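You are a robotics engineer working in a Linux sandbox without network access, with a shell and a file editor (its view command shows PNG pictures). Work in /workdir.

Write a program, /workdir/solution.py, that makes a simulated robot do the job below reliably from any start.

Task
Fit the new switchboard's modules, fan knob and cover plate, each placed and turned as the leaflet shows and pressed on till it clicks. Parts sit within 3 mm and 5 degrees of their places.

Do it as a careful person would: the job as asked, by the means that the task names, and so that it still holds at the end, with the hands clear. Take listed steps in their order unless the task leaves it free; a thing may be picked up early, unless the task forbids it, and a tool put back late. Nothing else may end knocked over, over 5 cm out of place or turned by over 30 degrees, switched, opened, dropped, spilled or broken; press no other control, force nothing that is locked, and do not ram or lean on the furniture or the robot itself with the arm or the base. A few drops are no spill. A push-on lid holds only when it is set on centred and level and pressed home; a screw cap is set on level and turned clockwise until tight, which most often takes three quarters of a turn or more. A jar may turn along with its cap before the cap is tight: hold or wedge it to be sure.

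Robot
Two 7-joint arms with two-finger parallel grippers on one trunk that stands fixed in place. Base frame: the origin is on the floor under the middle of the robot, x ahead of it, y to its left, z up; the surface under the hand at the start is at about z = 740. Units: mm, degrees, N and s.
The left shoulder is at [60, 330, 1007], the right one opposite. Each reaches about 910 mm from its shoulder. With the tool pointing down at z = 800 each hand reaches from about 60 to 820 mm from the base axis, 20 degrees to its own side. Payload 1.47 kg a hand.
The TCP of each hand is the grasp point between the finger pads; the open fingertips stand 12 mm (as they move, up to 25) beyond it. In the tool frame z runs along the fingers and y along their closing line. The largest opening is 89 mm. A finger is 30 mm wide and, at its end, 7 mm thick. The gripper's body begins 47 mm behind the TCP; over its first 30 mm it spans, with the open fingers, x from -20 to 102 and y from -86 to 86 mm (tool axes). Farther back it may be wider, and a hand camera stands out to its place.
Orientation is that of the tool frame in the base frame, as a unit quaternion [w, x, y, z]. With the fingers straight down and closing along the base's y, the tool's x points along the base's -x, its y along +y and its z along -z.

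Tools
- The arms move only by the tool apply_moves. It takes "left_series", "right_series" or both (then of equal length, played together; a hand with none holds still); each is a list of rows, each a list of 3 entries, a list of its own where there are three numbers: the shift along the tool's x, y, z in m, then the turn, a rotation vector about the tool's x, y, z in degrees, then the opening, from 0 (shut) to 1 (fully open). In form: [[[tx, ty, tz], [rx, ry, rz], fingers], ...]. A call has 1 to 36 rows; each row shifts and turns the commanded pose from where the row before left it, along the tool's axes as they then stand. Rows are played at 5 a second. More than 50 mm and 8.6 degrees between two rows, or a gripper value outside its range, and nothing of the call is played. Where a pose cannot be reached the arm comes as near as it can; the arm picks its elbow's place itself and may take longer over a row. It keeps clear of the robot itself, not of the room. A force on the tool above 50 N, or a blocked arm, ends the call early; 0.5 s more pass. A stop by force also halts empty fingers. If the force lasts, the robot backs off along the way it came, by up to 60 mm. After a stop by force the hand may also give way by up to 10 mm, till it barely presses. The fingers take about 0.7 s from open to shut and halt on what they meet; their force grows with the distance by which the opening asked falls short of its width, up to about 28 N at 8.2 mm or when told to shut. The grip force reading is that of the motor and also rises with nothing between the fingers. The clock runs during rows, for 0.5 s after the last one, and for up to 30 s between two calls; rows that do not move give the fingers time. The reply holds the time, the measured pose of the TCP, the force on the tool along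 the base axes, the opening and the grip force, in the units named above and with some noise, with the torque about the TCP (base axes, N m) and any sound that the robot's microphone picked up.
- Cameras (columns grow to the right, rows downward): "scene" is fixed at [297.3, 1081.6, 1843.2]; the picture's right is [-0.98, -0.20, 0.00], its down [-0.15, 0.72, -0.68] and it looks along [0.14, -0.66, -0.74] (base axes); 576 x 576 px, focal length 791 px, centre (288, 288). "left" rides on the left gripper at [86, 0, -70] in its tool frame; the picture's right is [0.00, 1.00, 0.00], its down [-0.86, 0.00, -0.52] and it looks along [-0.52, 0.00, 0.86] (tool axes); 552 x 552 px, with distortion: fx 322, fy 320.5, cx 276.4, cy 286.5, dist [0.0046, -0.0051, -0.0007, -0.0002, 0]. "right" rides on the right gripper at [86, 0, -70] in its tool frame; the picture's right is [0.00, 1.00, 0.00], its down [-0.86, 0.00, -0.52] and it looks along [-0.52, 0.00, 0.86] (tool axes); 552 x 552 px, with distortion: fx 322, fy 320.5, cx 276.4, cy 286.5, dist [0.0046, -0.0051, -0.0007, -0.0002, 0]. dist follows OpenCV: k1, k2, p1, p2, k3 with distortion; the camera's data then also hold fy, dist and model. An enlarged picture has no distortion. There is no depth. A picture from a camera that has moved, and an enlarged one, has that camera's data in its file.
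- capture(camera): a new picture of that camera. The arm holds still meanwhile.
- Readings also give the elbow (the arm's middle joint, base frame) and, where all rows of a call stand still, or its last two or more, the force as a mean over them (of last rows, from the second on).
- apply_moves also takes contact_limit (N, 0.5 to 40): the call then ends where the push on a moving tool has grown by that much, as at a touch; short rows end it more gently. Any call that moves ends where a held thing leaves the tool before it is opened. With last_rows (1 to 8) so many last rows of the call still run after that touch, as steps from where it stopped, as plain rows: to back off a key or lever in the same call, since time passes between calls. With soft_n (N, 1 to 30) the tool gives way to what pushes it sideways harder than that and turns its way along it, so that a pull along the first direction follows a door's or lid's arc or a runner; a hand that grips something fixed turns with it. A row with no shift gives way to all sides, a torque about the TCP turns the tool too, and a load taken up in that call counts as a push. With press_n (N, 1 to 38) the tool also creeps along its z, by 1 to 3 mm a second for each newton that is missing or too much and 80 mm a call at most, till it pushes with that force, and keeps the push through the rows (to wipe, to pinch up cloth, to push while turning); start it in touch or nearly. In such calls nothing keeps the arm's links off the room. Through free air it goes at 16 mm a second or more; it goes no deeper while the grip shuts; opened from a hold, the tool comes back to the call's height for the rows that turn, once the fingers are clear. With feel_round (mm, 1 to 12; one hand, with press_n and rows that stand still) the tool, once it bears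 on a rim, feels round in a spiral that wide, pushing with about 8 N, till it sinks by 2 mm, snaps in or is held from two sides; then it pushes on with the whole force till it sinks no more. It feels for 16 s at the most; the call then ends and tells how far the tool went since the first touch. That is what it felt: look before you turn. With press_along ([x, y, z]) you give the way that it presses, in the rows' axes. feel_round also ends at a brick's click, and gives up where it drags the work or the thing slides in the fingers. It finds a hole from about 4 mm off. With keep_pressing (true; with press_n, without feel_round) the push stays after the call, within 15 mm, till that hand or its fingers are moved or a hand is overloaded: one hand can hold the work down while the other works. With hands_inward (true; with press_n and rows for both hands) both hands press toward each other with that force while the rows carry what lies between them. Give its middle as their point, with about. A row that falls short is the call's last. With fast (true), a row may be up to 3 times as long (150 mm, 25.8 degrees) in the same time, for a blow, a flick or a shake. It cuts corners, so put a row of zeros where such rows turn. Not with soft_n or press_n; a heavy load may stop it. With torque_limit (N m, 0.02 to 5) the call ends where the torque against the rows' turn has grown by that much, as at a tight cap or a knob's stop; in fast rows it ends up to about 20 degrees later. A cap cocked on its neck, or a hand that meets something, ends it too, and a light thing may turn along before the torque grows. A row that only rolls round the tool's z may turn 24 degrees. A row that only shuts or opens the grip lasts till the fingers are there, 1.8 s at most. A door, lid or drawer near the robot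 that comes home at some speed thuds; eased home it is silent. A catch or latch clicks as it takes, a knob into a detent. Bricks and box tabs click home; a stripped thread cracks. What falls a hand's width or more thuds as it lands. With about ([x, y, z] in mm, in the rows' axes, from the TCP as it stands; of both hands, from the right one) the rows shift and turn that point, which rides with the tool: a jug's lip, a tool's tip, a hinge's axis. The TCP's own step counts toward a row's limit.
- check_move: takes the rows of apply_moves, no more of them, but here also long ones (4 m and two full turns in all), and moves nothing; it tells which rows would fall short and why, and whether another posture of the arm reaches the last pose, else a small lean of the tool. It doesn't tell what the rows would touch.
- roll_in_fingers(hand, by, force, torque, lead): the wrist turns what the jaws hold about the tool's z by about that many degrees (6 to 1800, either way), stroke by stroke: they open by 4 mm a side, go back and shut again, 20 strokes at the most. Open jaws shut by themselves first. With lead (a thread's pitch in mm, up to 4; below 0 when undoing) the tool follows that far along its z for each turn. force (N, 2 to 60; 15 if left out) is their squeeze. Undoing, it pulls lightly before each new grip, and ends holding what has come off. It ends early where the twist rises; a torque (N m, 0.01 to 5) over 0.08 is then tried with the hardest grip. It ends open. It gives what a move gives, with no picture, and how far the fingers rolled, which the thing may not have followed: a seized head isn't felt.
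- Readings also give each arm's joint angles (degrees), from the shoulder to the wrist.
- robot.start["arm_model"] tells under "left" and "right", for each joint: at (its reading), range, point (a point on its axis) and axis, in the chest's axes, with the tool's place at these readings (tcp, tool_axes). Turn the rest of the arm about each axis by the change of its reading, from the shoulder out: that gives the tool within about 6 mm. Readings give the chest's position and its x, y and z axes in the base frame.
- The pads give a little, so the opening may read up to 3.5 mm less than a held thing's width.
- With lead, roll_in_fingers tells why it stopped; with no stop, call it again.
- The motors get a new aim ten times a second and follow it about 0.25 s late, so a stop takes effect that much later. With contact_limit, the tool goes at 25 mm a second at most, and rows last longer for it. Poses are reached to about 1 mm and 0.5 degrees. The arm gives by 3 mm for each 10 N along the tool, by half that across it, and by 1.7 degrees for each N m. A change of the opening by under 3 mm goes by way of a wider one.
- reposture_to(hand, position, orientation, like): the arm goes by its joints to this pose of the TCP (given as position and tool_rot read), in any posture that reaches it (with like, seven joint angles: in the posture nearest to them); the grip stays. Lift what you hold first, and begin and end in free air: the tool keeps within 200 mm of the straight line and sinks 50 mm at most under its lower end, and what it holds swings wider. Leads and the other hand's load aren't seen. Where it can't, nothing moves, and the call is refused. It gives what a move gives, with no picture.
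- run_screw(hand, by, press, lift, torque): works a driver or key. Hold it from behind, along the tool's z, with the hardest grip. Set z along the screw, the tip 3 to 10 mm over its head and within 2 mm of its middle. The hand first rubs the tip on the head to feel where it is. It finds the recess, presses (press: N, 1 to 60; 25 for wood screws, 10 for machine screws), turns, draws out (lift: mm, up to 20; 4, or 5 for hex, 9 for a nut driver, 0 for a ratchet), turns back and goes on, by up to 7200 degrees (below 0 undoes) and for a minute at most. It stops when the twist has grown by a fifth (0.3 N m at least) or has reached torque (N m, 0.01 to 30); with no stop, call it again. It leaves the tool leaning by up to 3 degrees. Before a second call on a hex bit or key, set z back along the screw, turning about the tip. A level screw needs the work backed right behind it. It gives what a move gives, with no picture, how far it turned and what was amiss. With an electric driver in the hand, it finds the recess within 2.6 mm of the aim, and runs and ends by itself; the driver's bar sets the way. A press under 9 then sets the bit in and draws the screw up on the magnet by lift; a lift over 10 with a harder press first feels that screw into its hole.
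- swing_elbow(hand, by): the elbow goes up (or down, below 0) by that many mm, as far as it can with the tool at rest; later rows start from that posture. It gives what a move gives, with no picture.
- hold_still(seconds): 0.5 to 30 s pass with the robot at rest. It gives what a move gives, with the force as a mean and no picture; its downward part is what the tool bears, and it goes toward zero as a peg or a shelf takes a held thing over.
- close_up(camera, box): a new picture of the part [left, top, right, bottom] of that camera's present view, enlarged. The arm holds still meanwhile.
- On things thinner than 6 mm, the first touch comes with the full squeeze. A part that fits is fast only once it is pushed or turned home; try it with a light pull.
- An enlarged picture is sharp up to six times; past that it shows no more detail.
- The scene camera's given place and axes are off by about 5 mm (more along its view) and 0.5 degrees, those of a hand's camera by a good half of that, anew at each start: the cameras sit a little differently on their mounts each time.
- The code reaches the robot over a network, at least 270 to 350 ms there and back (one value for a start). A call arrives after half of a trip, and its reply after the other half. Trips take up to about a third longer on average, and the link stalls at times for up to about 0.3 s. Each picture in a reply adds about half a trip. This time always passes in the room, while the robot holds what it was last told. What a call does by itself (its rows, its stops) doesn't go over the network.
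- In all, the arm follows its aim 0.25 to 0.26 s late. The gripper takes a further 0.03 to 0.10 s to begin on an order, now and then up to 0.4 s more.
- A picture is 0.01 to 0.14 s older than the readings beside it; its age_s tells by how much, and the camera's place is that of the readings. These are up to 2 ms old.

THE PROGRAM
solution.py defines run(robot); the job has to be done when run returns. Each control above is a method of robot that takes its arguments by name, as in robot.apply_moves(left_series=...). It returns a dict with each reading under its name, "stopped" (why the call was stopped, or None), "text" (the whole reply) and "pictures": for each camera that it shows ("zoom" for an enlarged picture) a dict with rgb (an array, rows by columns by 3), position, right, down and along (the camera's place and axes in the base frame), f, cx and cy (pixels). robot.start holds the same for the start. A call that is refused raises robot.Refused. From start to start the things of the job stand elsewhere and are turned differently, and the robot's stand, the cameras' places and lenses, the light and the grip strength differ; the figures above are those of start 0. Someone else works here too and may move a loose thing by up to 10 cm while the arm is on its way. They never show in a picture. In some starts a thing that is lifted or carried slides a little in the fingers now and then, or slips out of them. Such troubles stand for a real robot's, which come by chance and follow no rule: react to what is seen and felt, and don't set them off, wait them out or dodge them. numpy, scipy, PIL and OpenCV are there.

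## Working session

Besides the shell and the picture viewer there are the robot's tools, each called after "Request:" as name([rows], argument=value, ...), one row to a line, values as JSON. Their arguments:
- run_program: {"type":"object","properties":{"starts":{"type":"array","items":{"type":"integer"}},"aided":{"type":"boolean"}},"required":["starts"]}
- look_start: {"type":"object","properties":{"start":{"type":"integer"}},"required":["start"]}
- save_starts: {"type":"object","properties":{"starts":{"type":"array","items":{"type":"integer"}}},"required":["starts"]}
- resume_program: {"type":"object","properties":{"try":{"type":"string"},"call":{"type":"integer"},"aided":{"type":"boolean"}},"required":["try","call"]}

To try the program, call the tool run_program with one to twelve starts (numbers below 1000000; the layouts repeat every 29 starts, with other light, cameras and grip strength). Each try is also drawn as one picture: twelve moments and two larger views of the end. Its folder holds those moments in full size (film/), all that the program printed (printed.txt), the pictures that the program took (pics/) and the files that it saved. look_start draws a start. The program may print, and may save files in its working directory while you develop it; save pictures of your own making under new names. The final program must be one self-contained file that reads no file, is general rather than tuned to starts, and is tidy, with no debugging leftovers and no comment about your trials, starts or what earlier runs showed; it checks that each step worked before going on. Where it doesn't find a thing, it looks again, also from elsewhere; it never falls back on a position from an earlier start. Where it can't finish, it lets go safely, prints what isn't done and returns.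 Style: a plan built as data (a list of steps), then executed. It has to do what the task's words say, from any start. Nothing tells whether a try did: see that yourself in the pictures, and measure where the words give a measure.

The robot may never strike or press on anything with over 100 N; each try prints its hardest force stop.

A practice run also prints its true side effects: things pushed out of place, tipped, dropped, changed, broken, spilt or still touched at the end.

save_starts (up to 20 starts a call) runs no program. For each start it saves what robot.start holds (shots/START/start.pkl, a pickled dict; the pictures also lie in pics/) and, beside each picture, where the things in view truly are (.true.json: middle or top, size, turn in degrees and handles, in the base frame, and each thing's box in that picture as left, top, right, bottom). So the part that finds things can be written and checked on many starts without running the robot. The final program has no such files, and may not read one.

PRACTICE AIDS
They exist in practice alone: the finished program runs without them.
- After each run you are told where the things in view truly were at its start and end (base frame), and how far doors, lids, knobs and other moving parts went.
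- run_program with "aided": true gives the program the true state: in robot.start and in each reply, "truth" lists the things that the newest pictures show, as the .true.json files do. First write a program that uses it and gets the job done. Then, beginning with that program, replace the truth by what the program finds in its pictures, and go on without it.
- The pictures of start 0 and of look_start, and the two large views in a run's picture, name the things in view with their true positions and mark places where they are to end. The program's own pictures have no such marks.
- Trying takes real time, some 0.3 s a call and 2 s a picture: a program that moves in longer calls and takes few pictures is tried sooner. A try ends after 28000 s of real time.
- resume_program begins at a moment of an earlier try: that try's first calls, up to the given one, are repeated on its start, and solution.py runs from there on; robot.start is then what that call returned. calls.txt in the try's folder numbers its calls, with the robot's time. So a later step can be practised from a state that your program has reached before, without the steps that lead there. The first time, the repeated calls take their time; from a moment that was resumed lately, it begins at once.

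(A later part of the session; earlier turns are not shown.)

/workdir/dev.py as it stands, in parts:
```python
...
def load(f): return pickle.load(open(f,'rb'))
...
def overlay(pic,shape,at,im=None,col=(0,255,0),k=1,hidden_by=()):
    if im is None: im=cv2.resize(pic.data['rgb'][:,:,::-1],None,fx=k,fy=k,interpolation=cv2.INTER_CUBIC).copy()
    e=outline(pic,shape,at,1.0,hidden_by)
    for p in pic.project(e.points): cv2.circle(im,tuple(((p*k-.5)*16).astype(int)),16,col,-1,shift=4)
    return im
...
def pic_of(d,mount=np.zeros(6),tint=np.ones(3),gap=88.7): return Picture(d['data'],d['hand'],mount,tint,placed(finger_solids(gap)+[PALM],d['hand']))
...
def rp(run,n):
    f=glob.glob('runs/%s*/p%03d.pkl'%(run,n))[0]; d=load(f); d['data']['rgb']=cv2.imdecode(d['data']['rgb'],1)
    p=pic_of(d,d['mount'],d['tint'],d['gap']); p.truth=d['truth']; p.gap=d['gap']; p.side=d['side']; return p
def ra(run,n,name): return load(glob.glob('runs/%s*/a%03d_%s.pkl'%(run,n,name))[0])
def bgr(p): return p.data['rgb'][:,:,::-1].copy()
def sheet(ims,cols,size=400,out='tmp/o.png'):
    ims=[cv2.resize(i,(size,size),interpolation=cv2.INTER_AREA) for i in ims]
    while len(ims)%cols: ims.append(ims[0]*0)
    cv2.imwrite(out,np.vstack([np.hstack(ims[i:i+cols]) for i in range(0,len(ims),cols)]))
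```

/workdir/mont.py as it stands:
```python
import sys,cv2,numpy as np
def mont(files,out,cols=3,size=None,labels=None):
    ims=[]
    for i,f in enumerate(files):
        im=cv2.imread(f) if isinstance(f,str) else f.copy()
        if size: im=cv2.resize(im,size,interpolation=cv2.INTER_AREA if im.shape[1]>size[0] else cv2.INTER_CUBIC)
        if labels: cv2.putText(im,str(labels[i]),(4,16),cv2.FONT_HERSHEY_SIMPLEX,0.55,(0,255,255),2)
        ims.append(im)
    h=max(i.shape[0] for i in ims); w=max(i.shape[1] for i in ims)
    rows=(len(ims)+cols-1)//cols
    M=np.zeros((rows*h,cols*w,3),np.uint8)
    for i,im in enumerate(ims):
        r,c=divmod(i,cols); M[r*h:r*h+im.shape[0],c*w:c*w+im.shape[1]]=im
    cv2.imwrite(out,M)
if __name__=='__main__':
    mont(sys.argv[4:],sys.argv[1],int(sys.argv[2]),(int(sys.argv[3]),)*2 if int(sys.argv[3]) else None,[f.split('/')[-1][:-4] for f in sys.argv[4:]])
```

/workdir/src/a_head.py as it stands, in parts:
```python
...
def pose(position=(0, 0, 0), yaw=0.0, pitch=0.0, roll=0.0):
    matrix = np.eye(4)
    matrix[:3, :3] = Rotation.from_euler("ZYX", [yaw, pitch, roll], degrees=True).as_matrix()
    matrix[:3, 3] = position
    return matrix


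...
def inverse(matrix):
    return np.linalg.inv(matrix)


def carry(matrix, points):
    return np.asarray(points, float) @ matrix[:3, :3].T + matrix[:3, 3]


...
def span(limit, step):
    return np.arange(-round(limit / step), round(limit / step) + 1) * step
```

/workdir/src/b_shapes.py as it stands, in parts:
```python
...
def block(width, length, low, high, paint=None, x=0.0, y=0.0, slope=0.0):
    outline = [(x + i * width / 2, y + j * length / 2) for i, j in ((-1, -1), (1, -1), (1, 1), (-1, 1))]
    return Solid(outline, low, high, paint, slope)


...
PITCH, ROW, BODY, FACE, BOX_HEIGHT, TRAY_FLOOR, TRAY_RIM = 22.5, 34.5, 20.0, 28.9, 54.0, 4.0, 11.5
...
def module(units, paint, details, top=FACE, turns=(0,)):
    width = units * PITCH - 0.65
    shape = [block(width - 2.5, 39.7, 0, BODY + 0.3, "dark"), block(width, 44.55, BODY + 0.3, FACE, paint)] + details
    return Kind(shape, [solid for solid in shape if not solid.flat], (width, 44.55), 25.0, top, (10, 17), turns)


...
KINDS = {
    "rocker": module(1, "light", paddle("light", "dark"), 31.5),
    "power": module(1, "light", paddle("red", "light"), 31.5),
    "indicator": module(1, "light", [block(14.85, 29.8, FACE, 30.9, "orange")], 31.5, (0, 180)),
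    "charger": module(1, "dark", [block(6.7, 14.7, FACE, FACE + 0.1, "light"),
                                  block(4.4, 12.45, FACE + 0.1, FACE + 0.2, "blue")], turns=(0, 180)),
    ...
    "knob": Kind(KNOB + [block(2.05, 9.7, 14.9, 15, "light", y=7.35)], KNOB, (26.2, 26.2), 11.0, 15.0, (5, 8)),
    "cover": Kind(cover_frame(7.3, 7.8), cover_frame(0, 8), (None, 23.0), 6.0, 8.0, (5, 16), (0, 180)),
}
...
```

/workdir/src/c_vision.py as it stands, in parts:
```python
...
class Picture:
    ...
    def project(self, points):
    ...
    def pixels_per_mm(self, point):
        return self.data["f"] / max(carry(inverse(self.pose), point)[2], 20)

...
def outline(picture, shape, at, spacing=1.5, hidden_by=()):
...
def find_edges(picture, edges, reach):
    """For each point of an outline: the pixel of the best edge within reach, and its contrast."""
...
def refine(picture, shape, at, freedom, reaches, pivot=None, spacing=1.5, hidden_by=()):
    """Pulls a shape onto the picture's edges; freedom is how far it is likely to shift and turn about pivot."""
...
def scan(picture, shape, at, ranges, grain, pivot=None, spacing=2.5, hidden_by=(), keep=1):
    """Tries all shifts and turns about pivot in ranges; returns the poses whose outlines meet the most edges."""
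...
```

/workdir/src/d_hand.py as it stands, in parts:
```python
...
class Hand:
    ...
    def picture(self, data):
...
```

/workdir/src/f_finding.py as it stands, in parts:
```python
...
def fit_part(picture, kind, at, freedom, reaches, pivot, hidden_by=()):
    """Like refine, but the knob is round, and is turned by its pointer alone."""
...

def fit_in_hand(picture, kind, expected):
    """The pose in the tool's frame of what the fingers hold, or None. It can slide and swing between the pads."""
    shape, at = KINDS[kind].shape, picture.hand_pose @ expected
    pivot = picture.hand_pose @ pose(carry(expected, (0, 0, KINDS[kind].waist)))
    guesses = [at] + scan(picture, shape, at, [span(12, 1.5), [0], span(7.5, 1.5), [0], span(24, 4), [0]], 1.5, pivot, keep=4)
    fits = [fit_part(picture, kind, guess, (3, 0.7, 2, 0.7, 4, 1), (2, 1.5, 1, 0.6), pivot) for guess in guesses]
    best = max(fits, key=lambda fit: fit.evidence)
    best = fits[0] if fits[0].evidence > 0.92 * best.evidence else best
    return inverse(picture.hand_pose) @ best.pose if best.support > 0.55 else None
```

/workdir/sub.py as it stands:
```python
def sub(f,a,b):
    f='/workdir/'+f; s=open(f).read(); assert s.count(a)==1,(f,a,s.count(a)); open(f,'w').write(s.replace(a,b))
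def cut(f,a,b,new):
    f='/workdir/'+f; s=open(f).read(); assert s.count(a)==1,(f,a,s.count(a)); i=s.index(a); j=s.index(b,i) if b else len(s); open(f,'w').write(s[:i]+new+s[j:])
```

```bash
cd /workdir; ./lg 019_start1/ 0 | head -0; awk '/STEP 2/{f=1} f' runs/019_start1/printed.txt | sed -e 's/  */ /g' | cut -c1-200 | head -14; echo; awk '/STEP 2/{f=1} f' runs/019_start14/printed.txt | sed -e 's/  */ /g' | cut -c1-200 | head -28
```

```text
113 263.9 STEP 2 rocker
114 263.9 plan rocker [ 675.9 -408.8 738.9] y-113.1 t0.9 right w21 pick [ 668. -405. 785. -23. 45.] place [722. 135. 820. -1. 45.] seat
117 269.3 identify p36 [ 676. -408. 740.] rocker [ 675.8 -408.2 740.4] y-113.2 t0.1 rocker w350 sh0.91 sup1.00 | err [-0.1 -0.2 0.4] y-0.2 tilt0
119 276.3 move r ok to [ 668.1 -405.1 786.8 -23.2 44.5] off [-1.2 -0.6 -0.9 -0.1 0. ] F [-0.4 -0.5 0.7] gap 36.7 
120 277.5 grip 0 gap 22.1 
124 282.6 inhand p37 shift [-1.6 -0.1 3. ] turn [-0.1 16.1 0.1] | err [ 3.3 -0.3 -2. ] y-0.7 tilt0
125 282.6 box p38 [695.9 123.9 793.9] y-90.6 t0.1 sup0.99 | err [-0.1 -0.1 -0.1] y0.4 tilt0
Trying again: the rocker does not sit well enough in the fingers.
Traceback (most recent call last):
 File "solution.py", line 1439, in carry_out
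 self.set_into(step, at)
 ~~~~~~~~~~~~~^^^^^^^^^^
 File "solution.py", line 1382, in set_into
 raise Trouble(f"the {step.kind} does not sit well enough in the fingers")

109 226.6 STEP 2 rocker
110 226.6 plan rocker [ 708.6 -131.6 741.3] y96.0 t0.9 right w44 pick [ 708. -130. 786. -84. 12.] place [664. 75. 818. 90. 11.] seat
113 231.8 identify p34 [ 709. -131. 744.] rocker [ 707.9 -129.6 743.9] y95.9 t0.7 rocker w427 sh0.79 sup0.92 | err [-0.2 0.2 -0.1] y-0.1 tilt0
115 237.8 move r ok to [ 707.6 -128.7 788.5 -84.1 10.7] off [ 1.9 -0.8 1.2 0.1 0.1] F [-0.7 -0.1 -0.6] gap 59.0 
116 239.7 grip 0 gap 44.7 
120 250.2 inhand p35 shift [-1.3 0.2 1.2] turn [ 0.1 -2.2 -0.2] | err [-0. -0.1 -0.4] y0.2 tilt0
121 250.2 box p36 [630.3 65.5 794. ] y-89.8 t0.1 sup0.98 | err [ 0.3 0.5 -0. ] y0.2 tilt0
123 255.5 move r ok to [664.5 75.7 843. 89.9 13.4] off [-0.3 -0.2 0.9 -0. -0.1] F [ 0.3 0.3 -0.5] gap 44.7 
124 257.4 move r stop to [664.5 75.7 830. 89.9 13.4] off [-0.1 -0.9 8.1 -0.2 -0.2] F [ 0.3 -2. 0.7] gap 44.7 
128 260.3 inhand p37 shift [-0.2 -0. 0.2] turn [-0.1 0.2 -0. ] | err [-0.1 -1.1 -0.7] y0.3 tilt3
129 260.3 box p38 [630.3 65.3 793.9] y-89.8 t0.1 sup0.98 | err [ 0.4 0.3 -0.1] y0.2 tilt0
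131 264.8 move r ok to [664.5 75.7 843.2 89.9 13.2] off [ 0.2 0.6 -1.5 0. -0.2] F [ 0. 0.9 -0.3] gap 44.7 
132 266.7 move r stop to [664.5 75.7 830.2 89.9 13.2] off [ 0.3 -0.6 8.2 -0.2 -0.1] F [-0.1 -2.1 -0.7] gap 44.7 
136 269.4 inhand p39 shift [-0.1 -0. 0.1] turn [-0. 0. 0.] | err [-0.2 -0.4 -0.5] y0.4 tilt3
137 269.4 box p40 [630.4 65.3 794. ] y-89.8 t0.1 sup0.98 | err [0.4 0.3 0. ] y0.2 tilt0
139 273.9 move r ok to [664.5 75.8 843.4 90. 13.2] off [-0.4 -0.1 0.1 0.1 0.1] F [-0.3 0.2 0. ] gap 44.7 
140 275.9 move r stop to [664.5 75.8 830.4 90. 13.2] off [ 0.4 -1.2 8.5 0. 0.2] F [-0.8 0. -0.6] gap 44.7 
144 278.5 inhand p41 shift [-0. -0. 0.] turn [-0. 0. 0.] | err [ 0.6 -0.4 -0.8] y0.4 tilt2
145 278.5 box p42 [630.2 65.5 794. ] y-89.8 t0.1 sup0.99 | err [ 0.2 0.6 -0. ] y0.2 tilt0
147 283.0 move r ok to [664.4 76. 843.3 90. 13.2] off [-0.6 -0.8 -1.6 -0. -0.2] F [ 0.5 0. -1.3] gap 44.5 
148 284.9 move r stop to [664.4 76. 830.3 90. 13.2] off [ 0.4 -0.6 8.1 -0.1 -0.1] F [-0.6 -1.1 -0.1] gap 44.5 
Trying again: the rocker does not go into its place.
Traceback (most recent call last):
 File "solution.py", line 1439, in carry_out
 self.set_into(step, at)
 ~~~~~~~~~~~~~^^^^^^^^^^
 File "solution.py", line 1392, in set_into
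 raise Trouble(f"the {step.kind} does not go into its place")awk: fatal: cannot open file `/workdir/runs/019_start1/*/printed.txt' for reading: No such file or directory
```

```bash
cd /workdir; ./py - <<'EOF'
import pickle,numpy as np
S=pickle.load(open('shots/0/start.pkl','rb'))
for side in ('left','right'):
    m=S['arm_model'][side]
    print(side); 
    for i in range(7): print(i+1,m['at'][i],m['range'][i],np.round(m['point'][i],1),np.round(m['axis'][i],3))
    print(m['tcp'],m['tool_axes'])
EOF
grep -h "cannot\|SHORT\|noroute" runs/019*/printed.txt runs/017*/printed.txt | grep -v "other arm" | sed -e 's/  */ /g' | cut -c1-260
```

```text
left
1 35.27 [-175.0, 175.0] [ 60. 330.   0.] [ 0.  0. -1.]
2 -28.38 [-116.0, 118.0] [ 60. 330.   0.] [0.577 0.816 0.   ]
3 -16.67 [-175.0, 175.0] [-53.7 410.4 257.8] [ 0.388 -0.274 -0.88 ]
4 127.76 [-3.0, 181.0] [ -8.9 397.1 281.7] [ 0.347  0.928 -0.136]
5 -7.96 [-175.0, 175.0] [320.4 276.1 296. ] [-0.913  0.368  0.179]
6 79.7 [-95.0, 178.0] [320.4 276.1 296. ] [0.374 0.928 0.   ]
7 -158.06 [-175.0, 175.0] [390.9 247.7 199. ] [0. 0. 1.]
[390.9, 247.7, 49.2] [[-1.0, -0.0001, 0.0], [-0.0001, 1.0, 0.0], [0.0, 0.0, -1.0]]
right
1 55.99 [-175.0, 175.0] [  60. -330.    0.] [0. 0. 1.]
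2 -10.31 [-116.0, 118.0] [  60. -330.    0.] [-0.829  0.559  0.   ]
3 -26.03 [-175.0, 175.0] [  30.7 -373.5  288.3] [-0.1   -0.148  0.984]
4 111.83 [-3.0, 181.0] [  75.7 -347.9  296.7] [-0.503  0.861  0.078]
5 -4.61 [-175.0, 175.0] [ 378.9 -170.7  297.9] [ 0.834  0.507 -0.217]
6 77.49 [-95.0, 178.0] [ 378.9 -170.7  297.9] [-0.52   0.854  0.   ]
7 -148.68 [-175.0, 175.0] [ 443.8 -131.2  200.9] [ 0.  0. -1.]
[443.8, -131.2, 51.1] [[-1.0, 0.0, 0.0], [0.0, 1.0, 0.0001], [0.0, 0.0001, -1.0]]
162 303.3 cannot right [671. 172.7 862.5 0.1 35.1] short: row 3 (row 3: joint 1 at its end (1 is at the shoulder); short by 56.0 mm and 16.0 degrees; another posture of the arm reaches the last pose)
Trying again: the rocker cannot be brought to its place.
 raise Trouble(f"the {grip.kind} cannot be brought to its place")
<run_path>.Trouble: the rocker cannot be brought to its place
 22 45.3 move r SHORT to [494. 143.2 882.5 -37.6 50. ] off [ 3.3 -3. 1.1 0. -0.1] F [ 0.1 -0.3 0.1] gap 88.7 [[-84.5, -58.9, 126.3, 76.7, -6.6, 65.1, 98.6]]
 30 58.2 move r SHORT to [515. 17.5 909.7 37.4 35. ] off [-2.8 3.3 -0.3 -0.1 0. ] F [ 0. -0.4 -0.1] gap 88.7 [[-94.2, -13.1, 135.9, 130.3, 41.6, 6.9, -31.9]]
162 298.8 move r SHORT to [ 747.5 -397.7 814.5 50.2 -0.3] off [-2.2 0.7 -4. 0.2 -0.1] F [-0.9 -0.2 0. ] gap 36.3 [[-13.5, 56.5, 14.8, 58.6, -13.5, 67.0, -50.1]]
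297 535.2 move r SHORT to [ 729.1 -311. 866.9 -37.7 0. ] off [-0.4 2.6 3.5 0.3 0.1] F [-0.2 0.1 1. ] gap 60.3 [[2.4, 45.6, -0.9, 66.5, 0.8, 67.8, 38.9]]
311 573.6 move r SHORT to [ 728.6 -311.3 828.4 -127.7 -0.3] off [ 0.7 -0.1 -4.7 0.1 0.3] F [ 0. -0.3 -0.7] gap 22.3 [[8.9, 49.2, -11.7, 69.1, 10.0, 62.7, 124.2]]
385 687.7 move r SHORT to [552. 39.3 860.4 88.9 -1.6] off [ 3.2 -2.5 -0.7 0.1 0.2] F [ 0.1 0.5 -0.1] gap 44.4 [[22.0, 36.2, 19.5, 86.1, -14.5, 60.8, -43.6]]
401 705.1 move r SHORT to [551.7 38.7 860.2 88.2 -1. ] off [-3.9 1.7 -0.3 -0.2 -0.4] F [0. 0. 0.1] gap 44.4 [[22.4, 35.8, 19.7, 86.8, -14.0, 60.9, -42.2]]
425 743.0 move r SHORT to [716.7 -84.5 814.3 16.2 24. ] off [-0.6 -1.3 -4. -0.1 0.3] F [0.3 0.6 0.2] gap 25.9 [[19.7, 41.4, 0.9, 93.7, -5.9, 20.8, 9.4]]
427 749.4 move r SHORT to [622.2 22.7 877.3 118.8 24. ] off [ 1.1 0.4 5.1 0.1 -0.1] F [-0.3 -0.8 -0.1] gap 25.9 [[4.0, 50.1, 34.2, 67.8, -1.8, 68.2, -90.6]]
```

```bash
cd /workdir; cat > tmp/w6.py <<'EOF'
from dev import *
ims=[]
for run,n in (('019_start18',28),('019_start14',35),('019_start18',36),('019_start1',37),('017',33),('017',51)):
    run=run if run!='019_start1' else '019_start[1]/../019_start1/../019_start1'
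    import os
    d=run if os.path.isdir('runs/'+run) else None
    f=(glob.glob('runs/%s/p%03d.pkl'%(run,n)) or glob.glob('runs/%s*/p%03d.pkl'%(run,n)))[0]
    d=load(f); d['data']['rgb']=cv2.imdecode(d['data']['rgb'],1); p=pic_of(d,d['mount'],d['tint'],d['gap'])
    a=load(f.replace('/p%03d'%n,'/a%03d_inhand'%n))
    im=overlay(p,KINDS[a['kind']].shape,p.hand_pose@a['expected'],k=2)
    im=overlay(p,KINDS[a['kind']].shape,p.hand_pose@a['result'],im=im,k=2,col=(0,0,255))
    u,v=(p.project(carry(p.hand_pose@a['expected'],(0,0,20)))*2).astype(int); r=380
    im=cv2.copyMakeBorder(im,r,r,r,r,cv2.BORDER_CONSTANT)
    ims.append(np.clip(im[v:v+2*r,u:u+2*r].astype(float)**.7*5.3,0,255).astype(np.uint8))
sheet(ims,3,520)
EOF
./py tmp/w6.py
```

```text
(no output)
```

View /workdir/tmp/o.png

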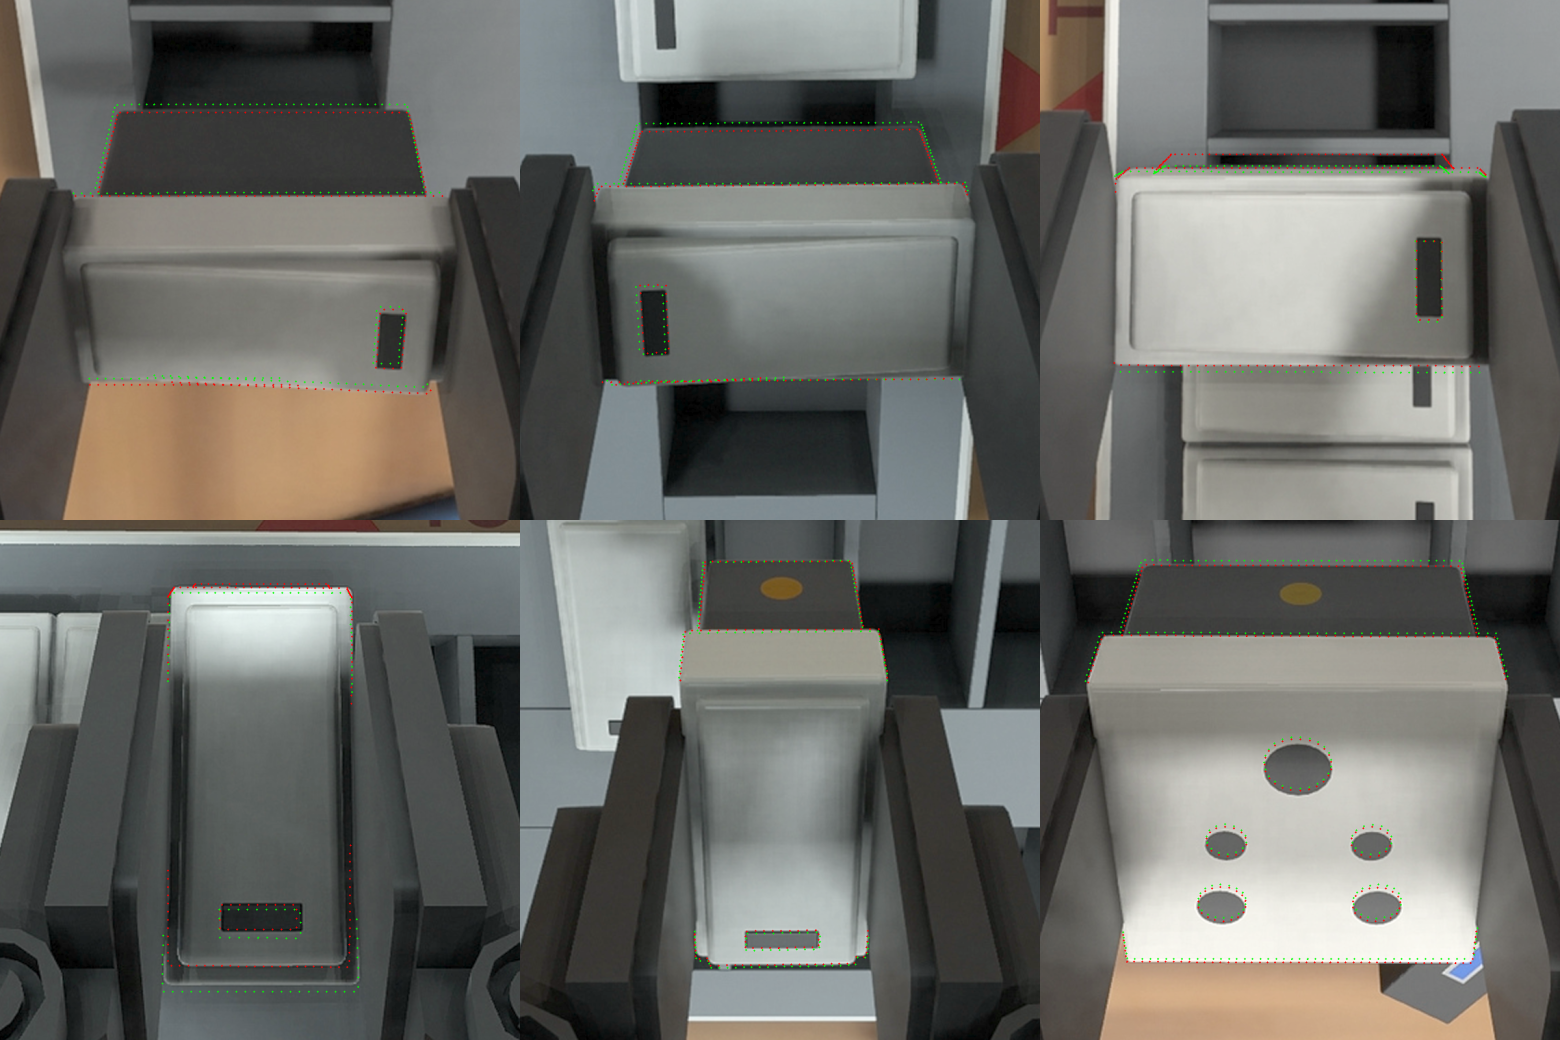

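```bash
cd /workdir; ./py - <<'EOF'
from sub import *
sub('dev.py',"""    f=glob.glob('runs/%s*/p%03d.pkl'%(run,n))[0]; d=load(f)""","""    f=rdir(run)+'/p%03d.pkl'%n; d=load(f)""")
sub('dev.py',"""def ra(run,n,name): return load(glob.glob('runs/%s*/a%03d_%s.pkl'%(run,n,name))[0])""","""def ra(run,n,name): return load(rdir(run)+'/a%03d_%s.pkl'%(n,name))
def rdir(run): return (glob.glob('runs/'+run) or sorted(glob.glob('runs/'+run+'*')))[0]
def calls(run,name): return [int(f.split('/')[-1][1:4]) for f in sorted(glob.glob(rdir(run)+'/a*_%s.pkl'%name))]
def runs(*pre): return [d.split('/')[1] for p in pre for d in sorted(glob.glob('runs/%s*'%p))]""")
EOF
sed -i 's#/workdir/runs/$1\*/printed.txt#$(ls -d /workdir/runs/$1 2>/dev/null || ls -d /workdir/runs/$1* | head -1)/printed.txt#' lg
cat > tmp/w7.py <<'EOF'
from dev import *
for run in runs('017','019'):
  last=-9
  for n in calls(run,'inhand'):
    a=ra(run,n,'inhand'); first=n-last>2; last=n
    if not first or a['kind'] in('knob','cover','charger'): continue
    p=rp(run,n); shape=KINDS[a['kind']].shape; at=p.hand_pose@a['expected']; pivot=p.hand_pose@pose(carry(a['expected'],(0,0,25)))
    f=refine(p,shape[1:],at,(3,.7,2,.01,.01,1),(2,1.5,1,.6),pivot,1.2)
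    e=outline(p,shape,f.pose,1.0); sc=p.pixels_per_mm(f.pose[:3,3]); found,c=find_edges(p,e,1.5*sc)
    miss=((found-p.project(e.points))*e.normals).sum(1)/sc; loc=carry(inverse(f.pose),e.points)
    b=(e.solids==0)&(c>.05); bot=b&(loc[:,2]<.1); side=b&(loc[:,2]>2)
    cam=carry(inverse(f.pose),p.pose[:3,3]); r=inverse(p.hand_pose)@f.pose
    med=lambda m:'%5.2f(%2d)'%(np.median(miss[m]),m.sum()) if m.sum()>3 else '    -    '
    fc=(e.solids==1)&(c>.05)
    print(run,n,a['kind'].ljust(9),'cam',cam.round(),'shift',(carry(r,(0,0,25))-carry(a['expected'],(0,0,25))).round(1),'sup%.2f'%f.support,'bottom',med(bot),'sides',med(side),'face lo',med(fc&(loc[:,2]<20.5)),'hi',med(fc&(loc[:,2]>28.5)),'vert',med(fc&(loc[:,2]>21)&(loc[:,2]<28)))
EOF
./py tmp/w7.py
```

```text
017_start0 30 rocker    cam [-84.  -1. 107.] shift [ 1.1  0.2 -0.4] sup0.88 bottom -0.90(37) sides -0.47(32) face lo  0.01(38) hi -0.10(21) vert     -    
017_start0 33 rocker    cam [ -3.  83. 112.] shift [ 0.2 -0.1  0.1] sup0.90 bottom -0.22(19) sides -0.44(29) face lo  0.01(22) hi -0.09(14) vert  0.01( 7)
017_start0 38 rocker    cam [-46.   1. 146.] shift [-1.8 -0.1  2.4] sup0.89 bottom  0.40(18) sides -0.58(26) face lo  0.00(44) hi -0.02(37) vert  0.23(10)
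017_start0 41 rocker    cam [  4.  87. 115.] shift [-0.6 -0.  -0.4] sup0.90 bottom -0.29(18) sides -0.36(29) face lo  0.01(20) hi -0.14(15) vert -0.05( 9)
017_start0 44 regulator cam [  2.  84. 113.] shift [ 0.9 -0.  -1.6] sup0.88 bottom -0.30(38) sides -0.52(29) face lo  0.02(39) hi  0.01(55) vert     -    
017_start0 51 socket    cam [  2.  86. 113.] shift [-0.3 -0.  -0.3] sup1.00 bottom -0.35(42) sides -0.90(27) face lo  0.06(45) hi -0.00(56) vert -0.22(14)
017_start0 58 indicator cam [  3.  87. 116.] shift [-1.4 -0.   0.1] sup0.87 bottom -0.03(19) sides  0.00(29) face lo  0.02(20) hi -0.00(37) vert     -    
017_start0 71 power     cam [  2.  85. 113.] shift [ 0.7  0.  -2.1] sup0.94 bottom -0.45(20) sides -0.45(29) face lo  0.00(20) hi -0.20(14) vert -0.13( 7)
017_start0 76 blank     cam [ -3. -87. 116.] shift [-1.5  0.   0.2] sup0.86 bottom -0.28(19) sides -0.56(29) face lo  0.00(20) hi  0.01(32) vert -0.01( 7)
019_start1 31 rocker    cam [-84.   0. 117.] shift [-0.2  0.4  0.6] sup0.17 bottom  1.35(25) sides -0.07(26) face lo     -     hi     -     vert     -    
019_start1 34 rocker    cam [  1.   4. 161.] shift [-2.4  0.2  3. ] sup0.94 bottom     -     sides     -     face lo     -     hi -0.02(88) vert     -    
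019_start1 37 rocker    cam [  1.   5. 157.] shift [0.3 0.2 0.5] sup0.87 bottom     -     sides     -     face lo     -     hi -0.00(84) vert     -    
019_start14 29 rocker    cam [ 86.  -1. 110.] shift [ 0.7  0.3 -1.9] sup0.97 bottom -0.69(22) sides -0.35(32) face lo  0.02(41) hi -0.09(22) vert     -    
019_start14 32 rocker    cam [  1.  64. 130.] shift [1.3 0.  0.5] sup0.27 bottom -0.23( 4) sides -0.65(23) face lo  1.21(15) hi  0.02(19) vert -1.41( 6)
019_start14 35 rocker    cam [-67.  -1. 127.] shift [-0.3  0.4  0. ] sup0.84 bottom  0.47(26) sides -0.37(30) face lo  0.00(43) hi -0.20(34) vert  0.00( 5)
019_start18 28 rocker    cam [ 86.  -1. 111.] shift [ 0.8  0.1 -1.6] sup0.97 bottom -0.89(31) sides -0.44(32) face lo  0.02(41) hi -0.06(23) vert     -    
019_start18 31 rocker    cam [-88.   2. 111.] shift [ 0.6  0.4 -0.5] sup0.93 bottom -0.71(26) sides -0.39(32) face lo  0.01(43) hi -0.07(18) vert     -    
019_start18 36 rocker    cam [ 24.  -2. 153.] shift [-0.7  0.2  1.4] sup0.86 bottom  1.25(40) sides  1.14( 8) face lo -0.03(45) hi -0.08(42) vert -0.39(13)
```

```bash
cd /workdir; ./lg 019_start1 60 112 170 | grep -v "grip\|identify"; ./lg 019_start14 58 108 170| grep -v "grip\|identify"
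```

```text
 63 166.2 STEP 0 rocker
 66 175.1 plan rocker [534.6 124.4 739.5] y86.0 t0.6 left w44 pick [534. 124. 784. -94. 0.] place [731. 179. 818. 89. 1.] seat
 71 186.8 move l ok to [534.3 124.2 784.2 -93.9 -0.4] off [0.2 0.2 -0. -0.1 0.1] F [-0.4 -0.1 -0.2] gap 59.9 
 76 197.9 inhand p31 shift [0.3 -0. 3.3] turn [-0.1 -1.7 0.1] | err [-0.2 -0.5 0.5] y-0.4 tilt1
 77 197.9 box p32 [695.2 123. 793.1] y-90.4 t0.6 sup0.77 | err [-0.9 -1.2 -0.9] y0.6 tilt0
 79 202.5 move l ok to [730. 177.8 843.9 89.7 2.2] off [-0.7 0.2 0.2 -0.1 0. ] F [0.5 -0.4 -0.4] gap 44.2 
 80 204.7 move l ok to [730. 177.8 830.9 89.7 2.2] off [0.4 -0.4 0.7 -0.1 0. ] F [1. -0.4 1.8] gap 44.2 
 86 214.2 move l stop to [730.1 179. 819. 89.6 0. ] off [0.7 0.9 15.5 -0. 0. ] F [0.7 0. 1.8] gap 0.0 
 87 216.9 SOUND heard: snap
 87 216.9 move l stop to [730.1 179. 813. 89.6 0. ] off [0.4 0.9 16.9 -0.1 0.3] F [-0.6 0.2 0.6] gap 0.0 heard: snap 
 88 218.2 STEP 1 rocker
 91 223.5 plan rocker [856. -197.7 739.3] y-111.4 t1.0 right w21 pick [848. -194. 786. -21. 45.] place [721. 156. 819. -0. 45.] seat
 96 234.5 move r ok to [848.1 -194. 786.9 -21.3 45. ] off [-0.7 0.2 -1.1 0.3 -0.2] F [-0.2 -0.1 0.1] gap 36.6 
101 242.8 inhand p34 shift [-2.4 0.2 3. ] turn [0. -1.4 0. ] | err [-0.3 -0.3 0.4] y0.6 tilt1
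102 242.8 box p35 [695.8 123.9 793.7] y-90.6 t0.1 sup0.98 | err [-0.2 -0. -0.3] y0.4 tilt0
104 247.1 move r ok to [721.1 157.2 846.6 -0.6 46.3] off [0. -0.2 -0.1 0. 0.2] F [-0.3 0. 0.2] gap 21.8 
105 249.4 move r stop to [721.1 157.2 834.6 -0.6 46.3] off [-0.1 0.1 2.4 0. 0.2] F [-0.3 0.4 0.6] gap 21.8 
111 259.7 move r stop to [724.2 153.7 822.4 29.4 45. ] off [-0.7 0.1 15.1 0.3 -0. ] F [0.2 0.8 1.4] gap 0.0 
112 262.6 SOUND heard: snap
112 262.6 move r stop to [724.2 153.7 816.4 29.4 45. ] off [0.5 0.3 17.2 0.1 0. ] F [0.3 -0.8 1.8] gap 0.0 heard: snap 
 59 113.6 STEP 0 rocker
 62 146.0 plan rocker [485.2 34.4 740.1] y12.3 t0.9 left w44 pick [485. 34. 785. 12. -0.] place [664. 121. 818. -90. -1.] seat
 67 157.9 move l ok to [484.8 34.7 784.3 12.4 -1.9] off [-0.4 1. -1.1 0.2 0.2] F [-0.2 0.3 0. ] gap 59.9 
 72 165.6 inhand p29 shift [-0.1 0.4 -1.1] turn [0.1 -1.7 0.1] | err [-0.2 1.4 0.6] y0.2 tilt1
 73 165.6 box p30 [629.4 65.5 794. ] y-89.9 t0.2 sup1.00 | err [-0.5 0.5 0. ] y0.1 tilt0
 75 170.2 move l ok to [664.2 122. 840.4 -89.8 0.8] off [-0.3 -0.8 1.2 -0. 0.1] F [-0.4 -0.4 -0.3] gap 44.3 
 76 172.7 move l stop to [664.2 122. 827.4 -89.8 0.8] off [-0.1 1.1 1.5 -0. -0.1] F [0.1 1.2 -0.9] gap 44.3 
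 82 182.6 move l stop to [663.8 121.9 819.9 -89.9 0. ] off [0.3 -1.2 14.7 0.1 0.2] F [-0.4 -0.4 0.4] gap 0.2 
 83 185.0 SOUND heard: snap
 83 185.0 move l stop to [663.8 121.9 813.9 -89.9 0. ] off [0.1 0.5 16.1 0.2 -0. ] F [0.1 0.5 2. ] gap 0.2 heard: snap 
 84 186.2 STEP 1 rocker
 87 191.0 plan rocker [684.1 -290.2 743.5] y-46.8 t0.6 right w21 pick [683. -291. 790. 43. 12.] place [662. 99. 820. 0. 12.] seat
 92 200.8 move r ok to [683.1 -291.5 790.1 43.1 12.1] off [2.7 0.8 -2.4 -0.2 -0. ] F [0.8 0.6 -0.1] gap 36.3 
 97 206.6 inhand p32 shift [-2.2 0.3 -2.8] turn [0.2 -0.7 -0.4] | err [-0.3 -0.9 -0.4] y0.5 tilt1
 98 206.6 box p33 [629.9 64.8 793.4] y-89.8 t0.1 sup0.96 | err [-0.1 -0.1 -0.6] y0.2 tilt0
100 211.2 move r ok to [664.7 98.8 840.3 -0.2 12.8] off [0.7 -0.1 -0.6 -0.3 -0.1] F [0.5 0.4 -0.2] gap 21.7 
101 212.7 move r ok to [664.7 98.8 834.3 -0.2 12.8] off [-0.8 0.3 -1. -0.3 -0.1] F [0.6 -0.5 1.7] gap 21.7 
107 222.2 move r stop to [671.3 100.6 822.2 15.2 15. ] off [-1.2 -0.1 16.6 -0.1 0.3] F [-0.7 -0.4 0.5] gap 0.2 
108 225.1 SOUND heard: snap
108 225.1 move r stop to [671.3 100.6 816.2 15.2 15. ] off [-1.6 -0.3 16.8 0.3 -0.1] F [-0.2 0.7 1. ] gap 0.2 heard: snap 
```

```bash
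cd /workdir; ./py - <<'EOF'
from sub import *
B='src/b_shapes.py'
sub(B,'block(width - 2.5, 39.7, 0, BODY + 0.3, "dark")','block(width - 3.5, 38.8, 0, BODY + 0.3, "dark")')
sub(B,'25.0, top, (10, 17), turns)','25.0, top, (10, 14), turns)')
sub(B,'(None, 23.0), 6.0, 8.0, (5, 16), (0, 180))','(None, 23.0), 7.0, 8.0, (5, 16), (0, 180))')
F='src/f_finding.py'
cut(F,'def fit_in_hand(',None,'''def fit_in_hand(picture, kind, expected):
    """The pose in the tool's frame of what the fingers hold, which may have slid. None if it has swung."""
    shape, at = KINDS[kind].shape, picture.hand_pose @ expected
    pivot = picture.hand_pose @ pose(carry(expected, (0, 0, KINDS[kind].waist)))
    guesses = [at] + scan(picture, shape, at, [span(7, 1), [0], span(6, 1) + 3, [0], [0], [0]], 1, pivot, keep=3)
    fits = [fit_part(picture, kind, guess, (2, 0.7, 2, 0.3, 0.1, 1), (1.5, 1, 0.6), pivot) for guess in guesses]
    best = max(fits, key=lambda fit: fit.evidence)
    best = fits[0] if fits[0].evidence > 0.92 * best.evidence else best
    return inverse(picture.hand_pose) @ best.pose if best.support > 0.6 else None

''')
EOF
cat > tmp/w8.py <<'EOF'
from dev import *
import sys
for run in runs(*sys.argv[1:]):
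  last=-9
  for n in calls(run,'inhand'):
    a=ra(run,n,'inhand'); first=n-last>2; last=n
    if not first: continue
    p=rp(run,n); k=a['kind']; w=(0,0,KINDS[k].waist)
    r=fit_in_hand(p,k,a['expected'])
    if r is None: print(run,n,k,'NONE'); continue
    at=p.hand_pose@r; pivot=p.hand_pose@pose(carry(r,w))
    f0=fit_part(p,k,at,(2,.7,2,.3,.1,1),(1,.6),pivot); f=fit_part(p,k,at,(3,.7,2,.7,4,1),(1.5,1,.6),pivot); r2=inverse(p.hand_pose)@f.pose
    T=[t for t in p.truth or [] if k in t['name'] and 'tray' not in t['name']]; t=min(T,key=lambda t:np.linalg.norm(t['centre']-at[:3,3]))
    print(run,n,k.ljust(9),'shift',(carry(r,w)-carry(a['expected'],w)).round(1),'sup%.2f'%f0.support,'err',(carry(at,(0,0,t['size'][2]/2))-t['centre']).round(1),'free tilt',Rotation.from_matrix(r2[:3,:3]@a['expected'][:3,:3].T).as_rotvec(degrees=True).round(1),'sup%.2f'%f.support)
EOF
./py tmp/w8.py 017 019
```

```text
017_start0 30 rocker    shift [ 1.1  0.2 -0.5] sup0.90 err [0.  1.4 1.4] free tilt [ 0.  -0.8 -0.1] sup0.90
017_start0 33 rocker    shift [0.3 0.  0.1] sup0.93 err [ 0.2 -0.1  0.6] free tilt [-0.3  0.4  0.4] sup0.93
017_start0 38 rocker    shift [-1.7 -0.1  2.3] sup0.75 err [0.1 0.2 0.2] free tilt [0.1 2.2 0.5] sup0.81
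017_start0 41 rocker    shift [-0.5  0.  -0.5] sup0.90 err [0.3 0.5 0.8] free tilt [ 0.1  0.3 -0.6] sup0.91
017_start0 44 regulator shift [ 1.1 -0.  -1.7] sup0.90 err [0.1 0.1 0.3] free tilt [-0.   0.3  0.1] sup0.92
017_start0 51 socket    shift [-0.2 -0.  -0.3] sup0.99 err [-0.3  0.2  0.7] free tilt [-0.1  0.   0.1] sup0.99
017_start0 58 indicator shift [-1.3 -0.  -0. ] sup0.88 err [ 0.  -0.2 -0.9] free tilt [ 0.3  0.8 -0.1] sup0.90
017_start0 71 power     shift [ 0.7  0.  -2.2] sup0.93 err [0.6 0.3 0.7] free tilt [ 0.1 -0.   0. ] sup0.93
017_start0 76 blank     shift [-1.3 -0.   0. ] sup0.93 err [0.1 0.1 0.1] free tilt [ 0.4  0.3 -0.1] sup0.92
017_start0 83 charger   shift [ 2.5 -0.1 -2.5] sup0.93 err [-0.2  0.9  1.7] free tilt [ 0.3  1.6 -0.4] sup0.88
017_start0 90 knob      shift [-0.7 -0.4 -1. ] sup0.88 err [-0.7  0.8  0.2] free tilt [ 2.5  0.3 -5.8] sup0.89
017_start0 93 cover     shift [-0.1  0.  -1.3] sup0.88 err [-0.2  0.4 -0.4] free tilt [ 0.2  0.2 -0.1] sup0.87
019_start1 31 rocker    shift [0.8 0.1 2.7] sup0.86 err [-0.2  0.3  1.1] free tilt [0.2 0.9 0.4] sup0.80
019_start1 34 rocker    shift [-2.3  0.2  3. ] sup0.95 err [-0.1 -0.3  0.5] free tilt [ 0.  -1.3 -0. ] sup0.95
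019_start1 37 rocker    shift [0.3 0.2 0.5] sup0.87 err [ 0.4 -0.6  0.7] free tilt [ 0.1 -0.5 -0.1] sup0.87
019_start14 29 rocker    shift [ 0.7  0.3 -2. ] sup0.90 err [-0.1  0.3  1.5] free tilt [-0.2  0.2 -0.2] sup0.89
019_start14 32 rocker    shift [-1.9  0.3 -3.1] sup0.91 err [ 0.  -0.9 -0. ] free tilt [ 0.2  0.5 -0.6] sup0.92
019_start14 35 rocker    shift [-0.4  0.2  0.2] sup0.77 err [-0.1  0.9  0.8] free tilt [ 0.5  0.3 -0.1] sup0.77
019_start18 28 rocker    shift [ 0.8  0.2 -1.6] sup0.87 err [ 0.1 -0.4  1.7] free tilt [-0.3 -0.1  0.2] sup0.88
019_start18 31 rocker    shift [ 0.8  0.5 -0.7] sup0.88 err [0.7 1.  1.5] free tilt [ 0.3  0.5 -0.3] sup0.82
019_start18 36 rocker    shift [-1.6  0.4  2.3] sup0.67 err [-0.1  0.  -0.1] free tilt [-0.1  4.8 -0. ] sup0.76
```

```bash
cd /workdir; grep -n "38.8\|(10, 14)\|7.0, 8.0" src/b_shapes.py | cut -c1-150; grep -n "None if it has swung" src/f_finding.py | cut -c1-120; grep -n "DEPTHS\|unwind\|on_table" src/*.py | cut -c1-160; ls runs | tail -5; sed -n '/# ---- handling/,$p' src/h_job.py | wc -l
```

```text
57:    shape = [block(width - 3.5, 38.8, 0, BODY + 0.3, "dark"), block(width, 44.55, BODY + 0.3, FACE, paint)] + details
58:    return Kind(shape, [solid for solid in shape if not solid.flat], (width, 44.55), 25.0, top, (10, 14), turns)
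87:    "cover": Kind(cover_frame(7.3, 7.8), cover_frame(0, 8), (None, 23.0), 7.0, 8.0, (5, 16), (0, 180)),
163:    """The pose in the tool's frame of what the fingers hold, which may have slid. None if it has swung."""
src/h_job.py:334:        on_table = thing.pose[2, 3] < self.bench.table + BOX_HEIGHT - BODY - 1 or thing.kind == "cover"
src/h_job.py:335:        for at in itertools.chain([thing.pose] * on_table, (at for _, _, at in itertools.islice(elsewhere, 12))):
017_start0
018_start0
019_start1
019_start14
019_start18
202
```

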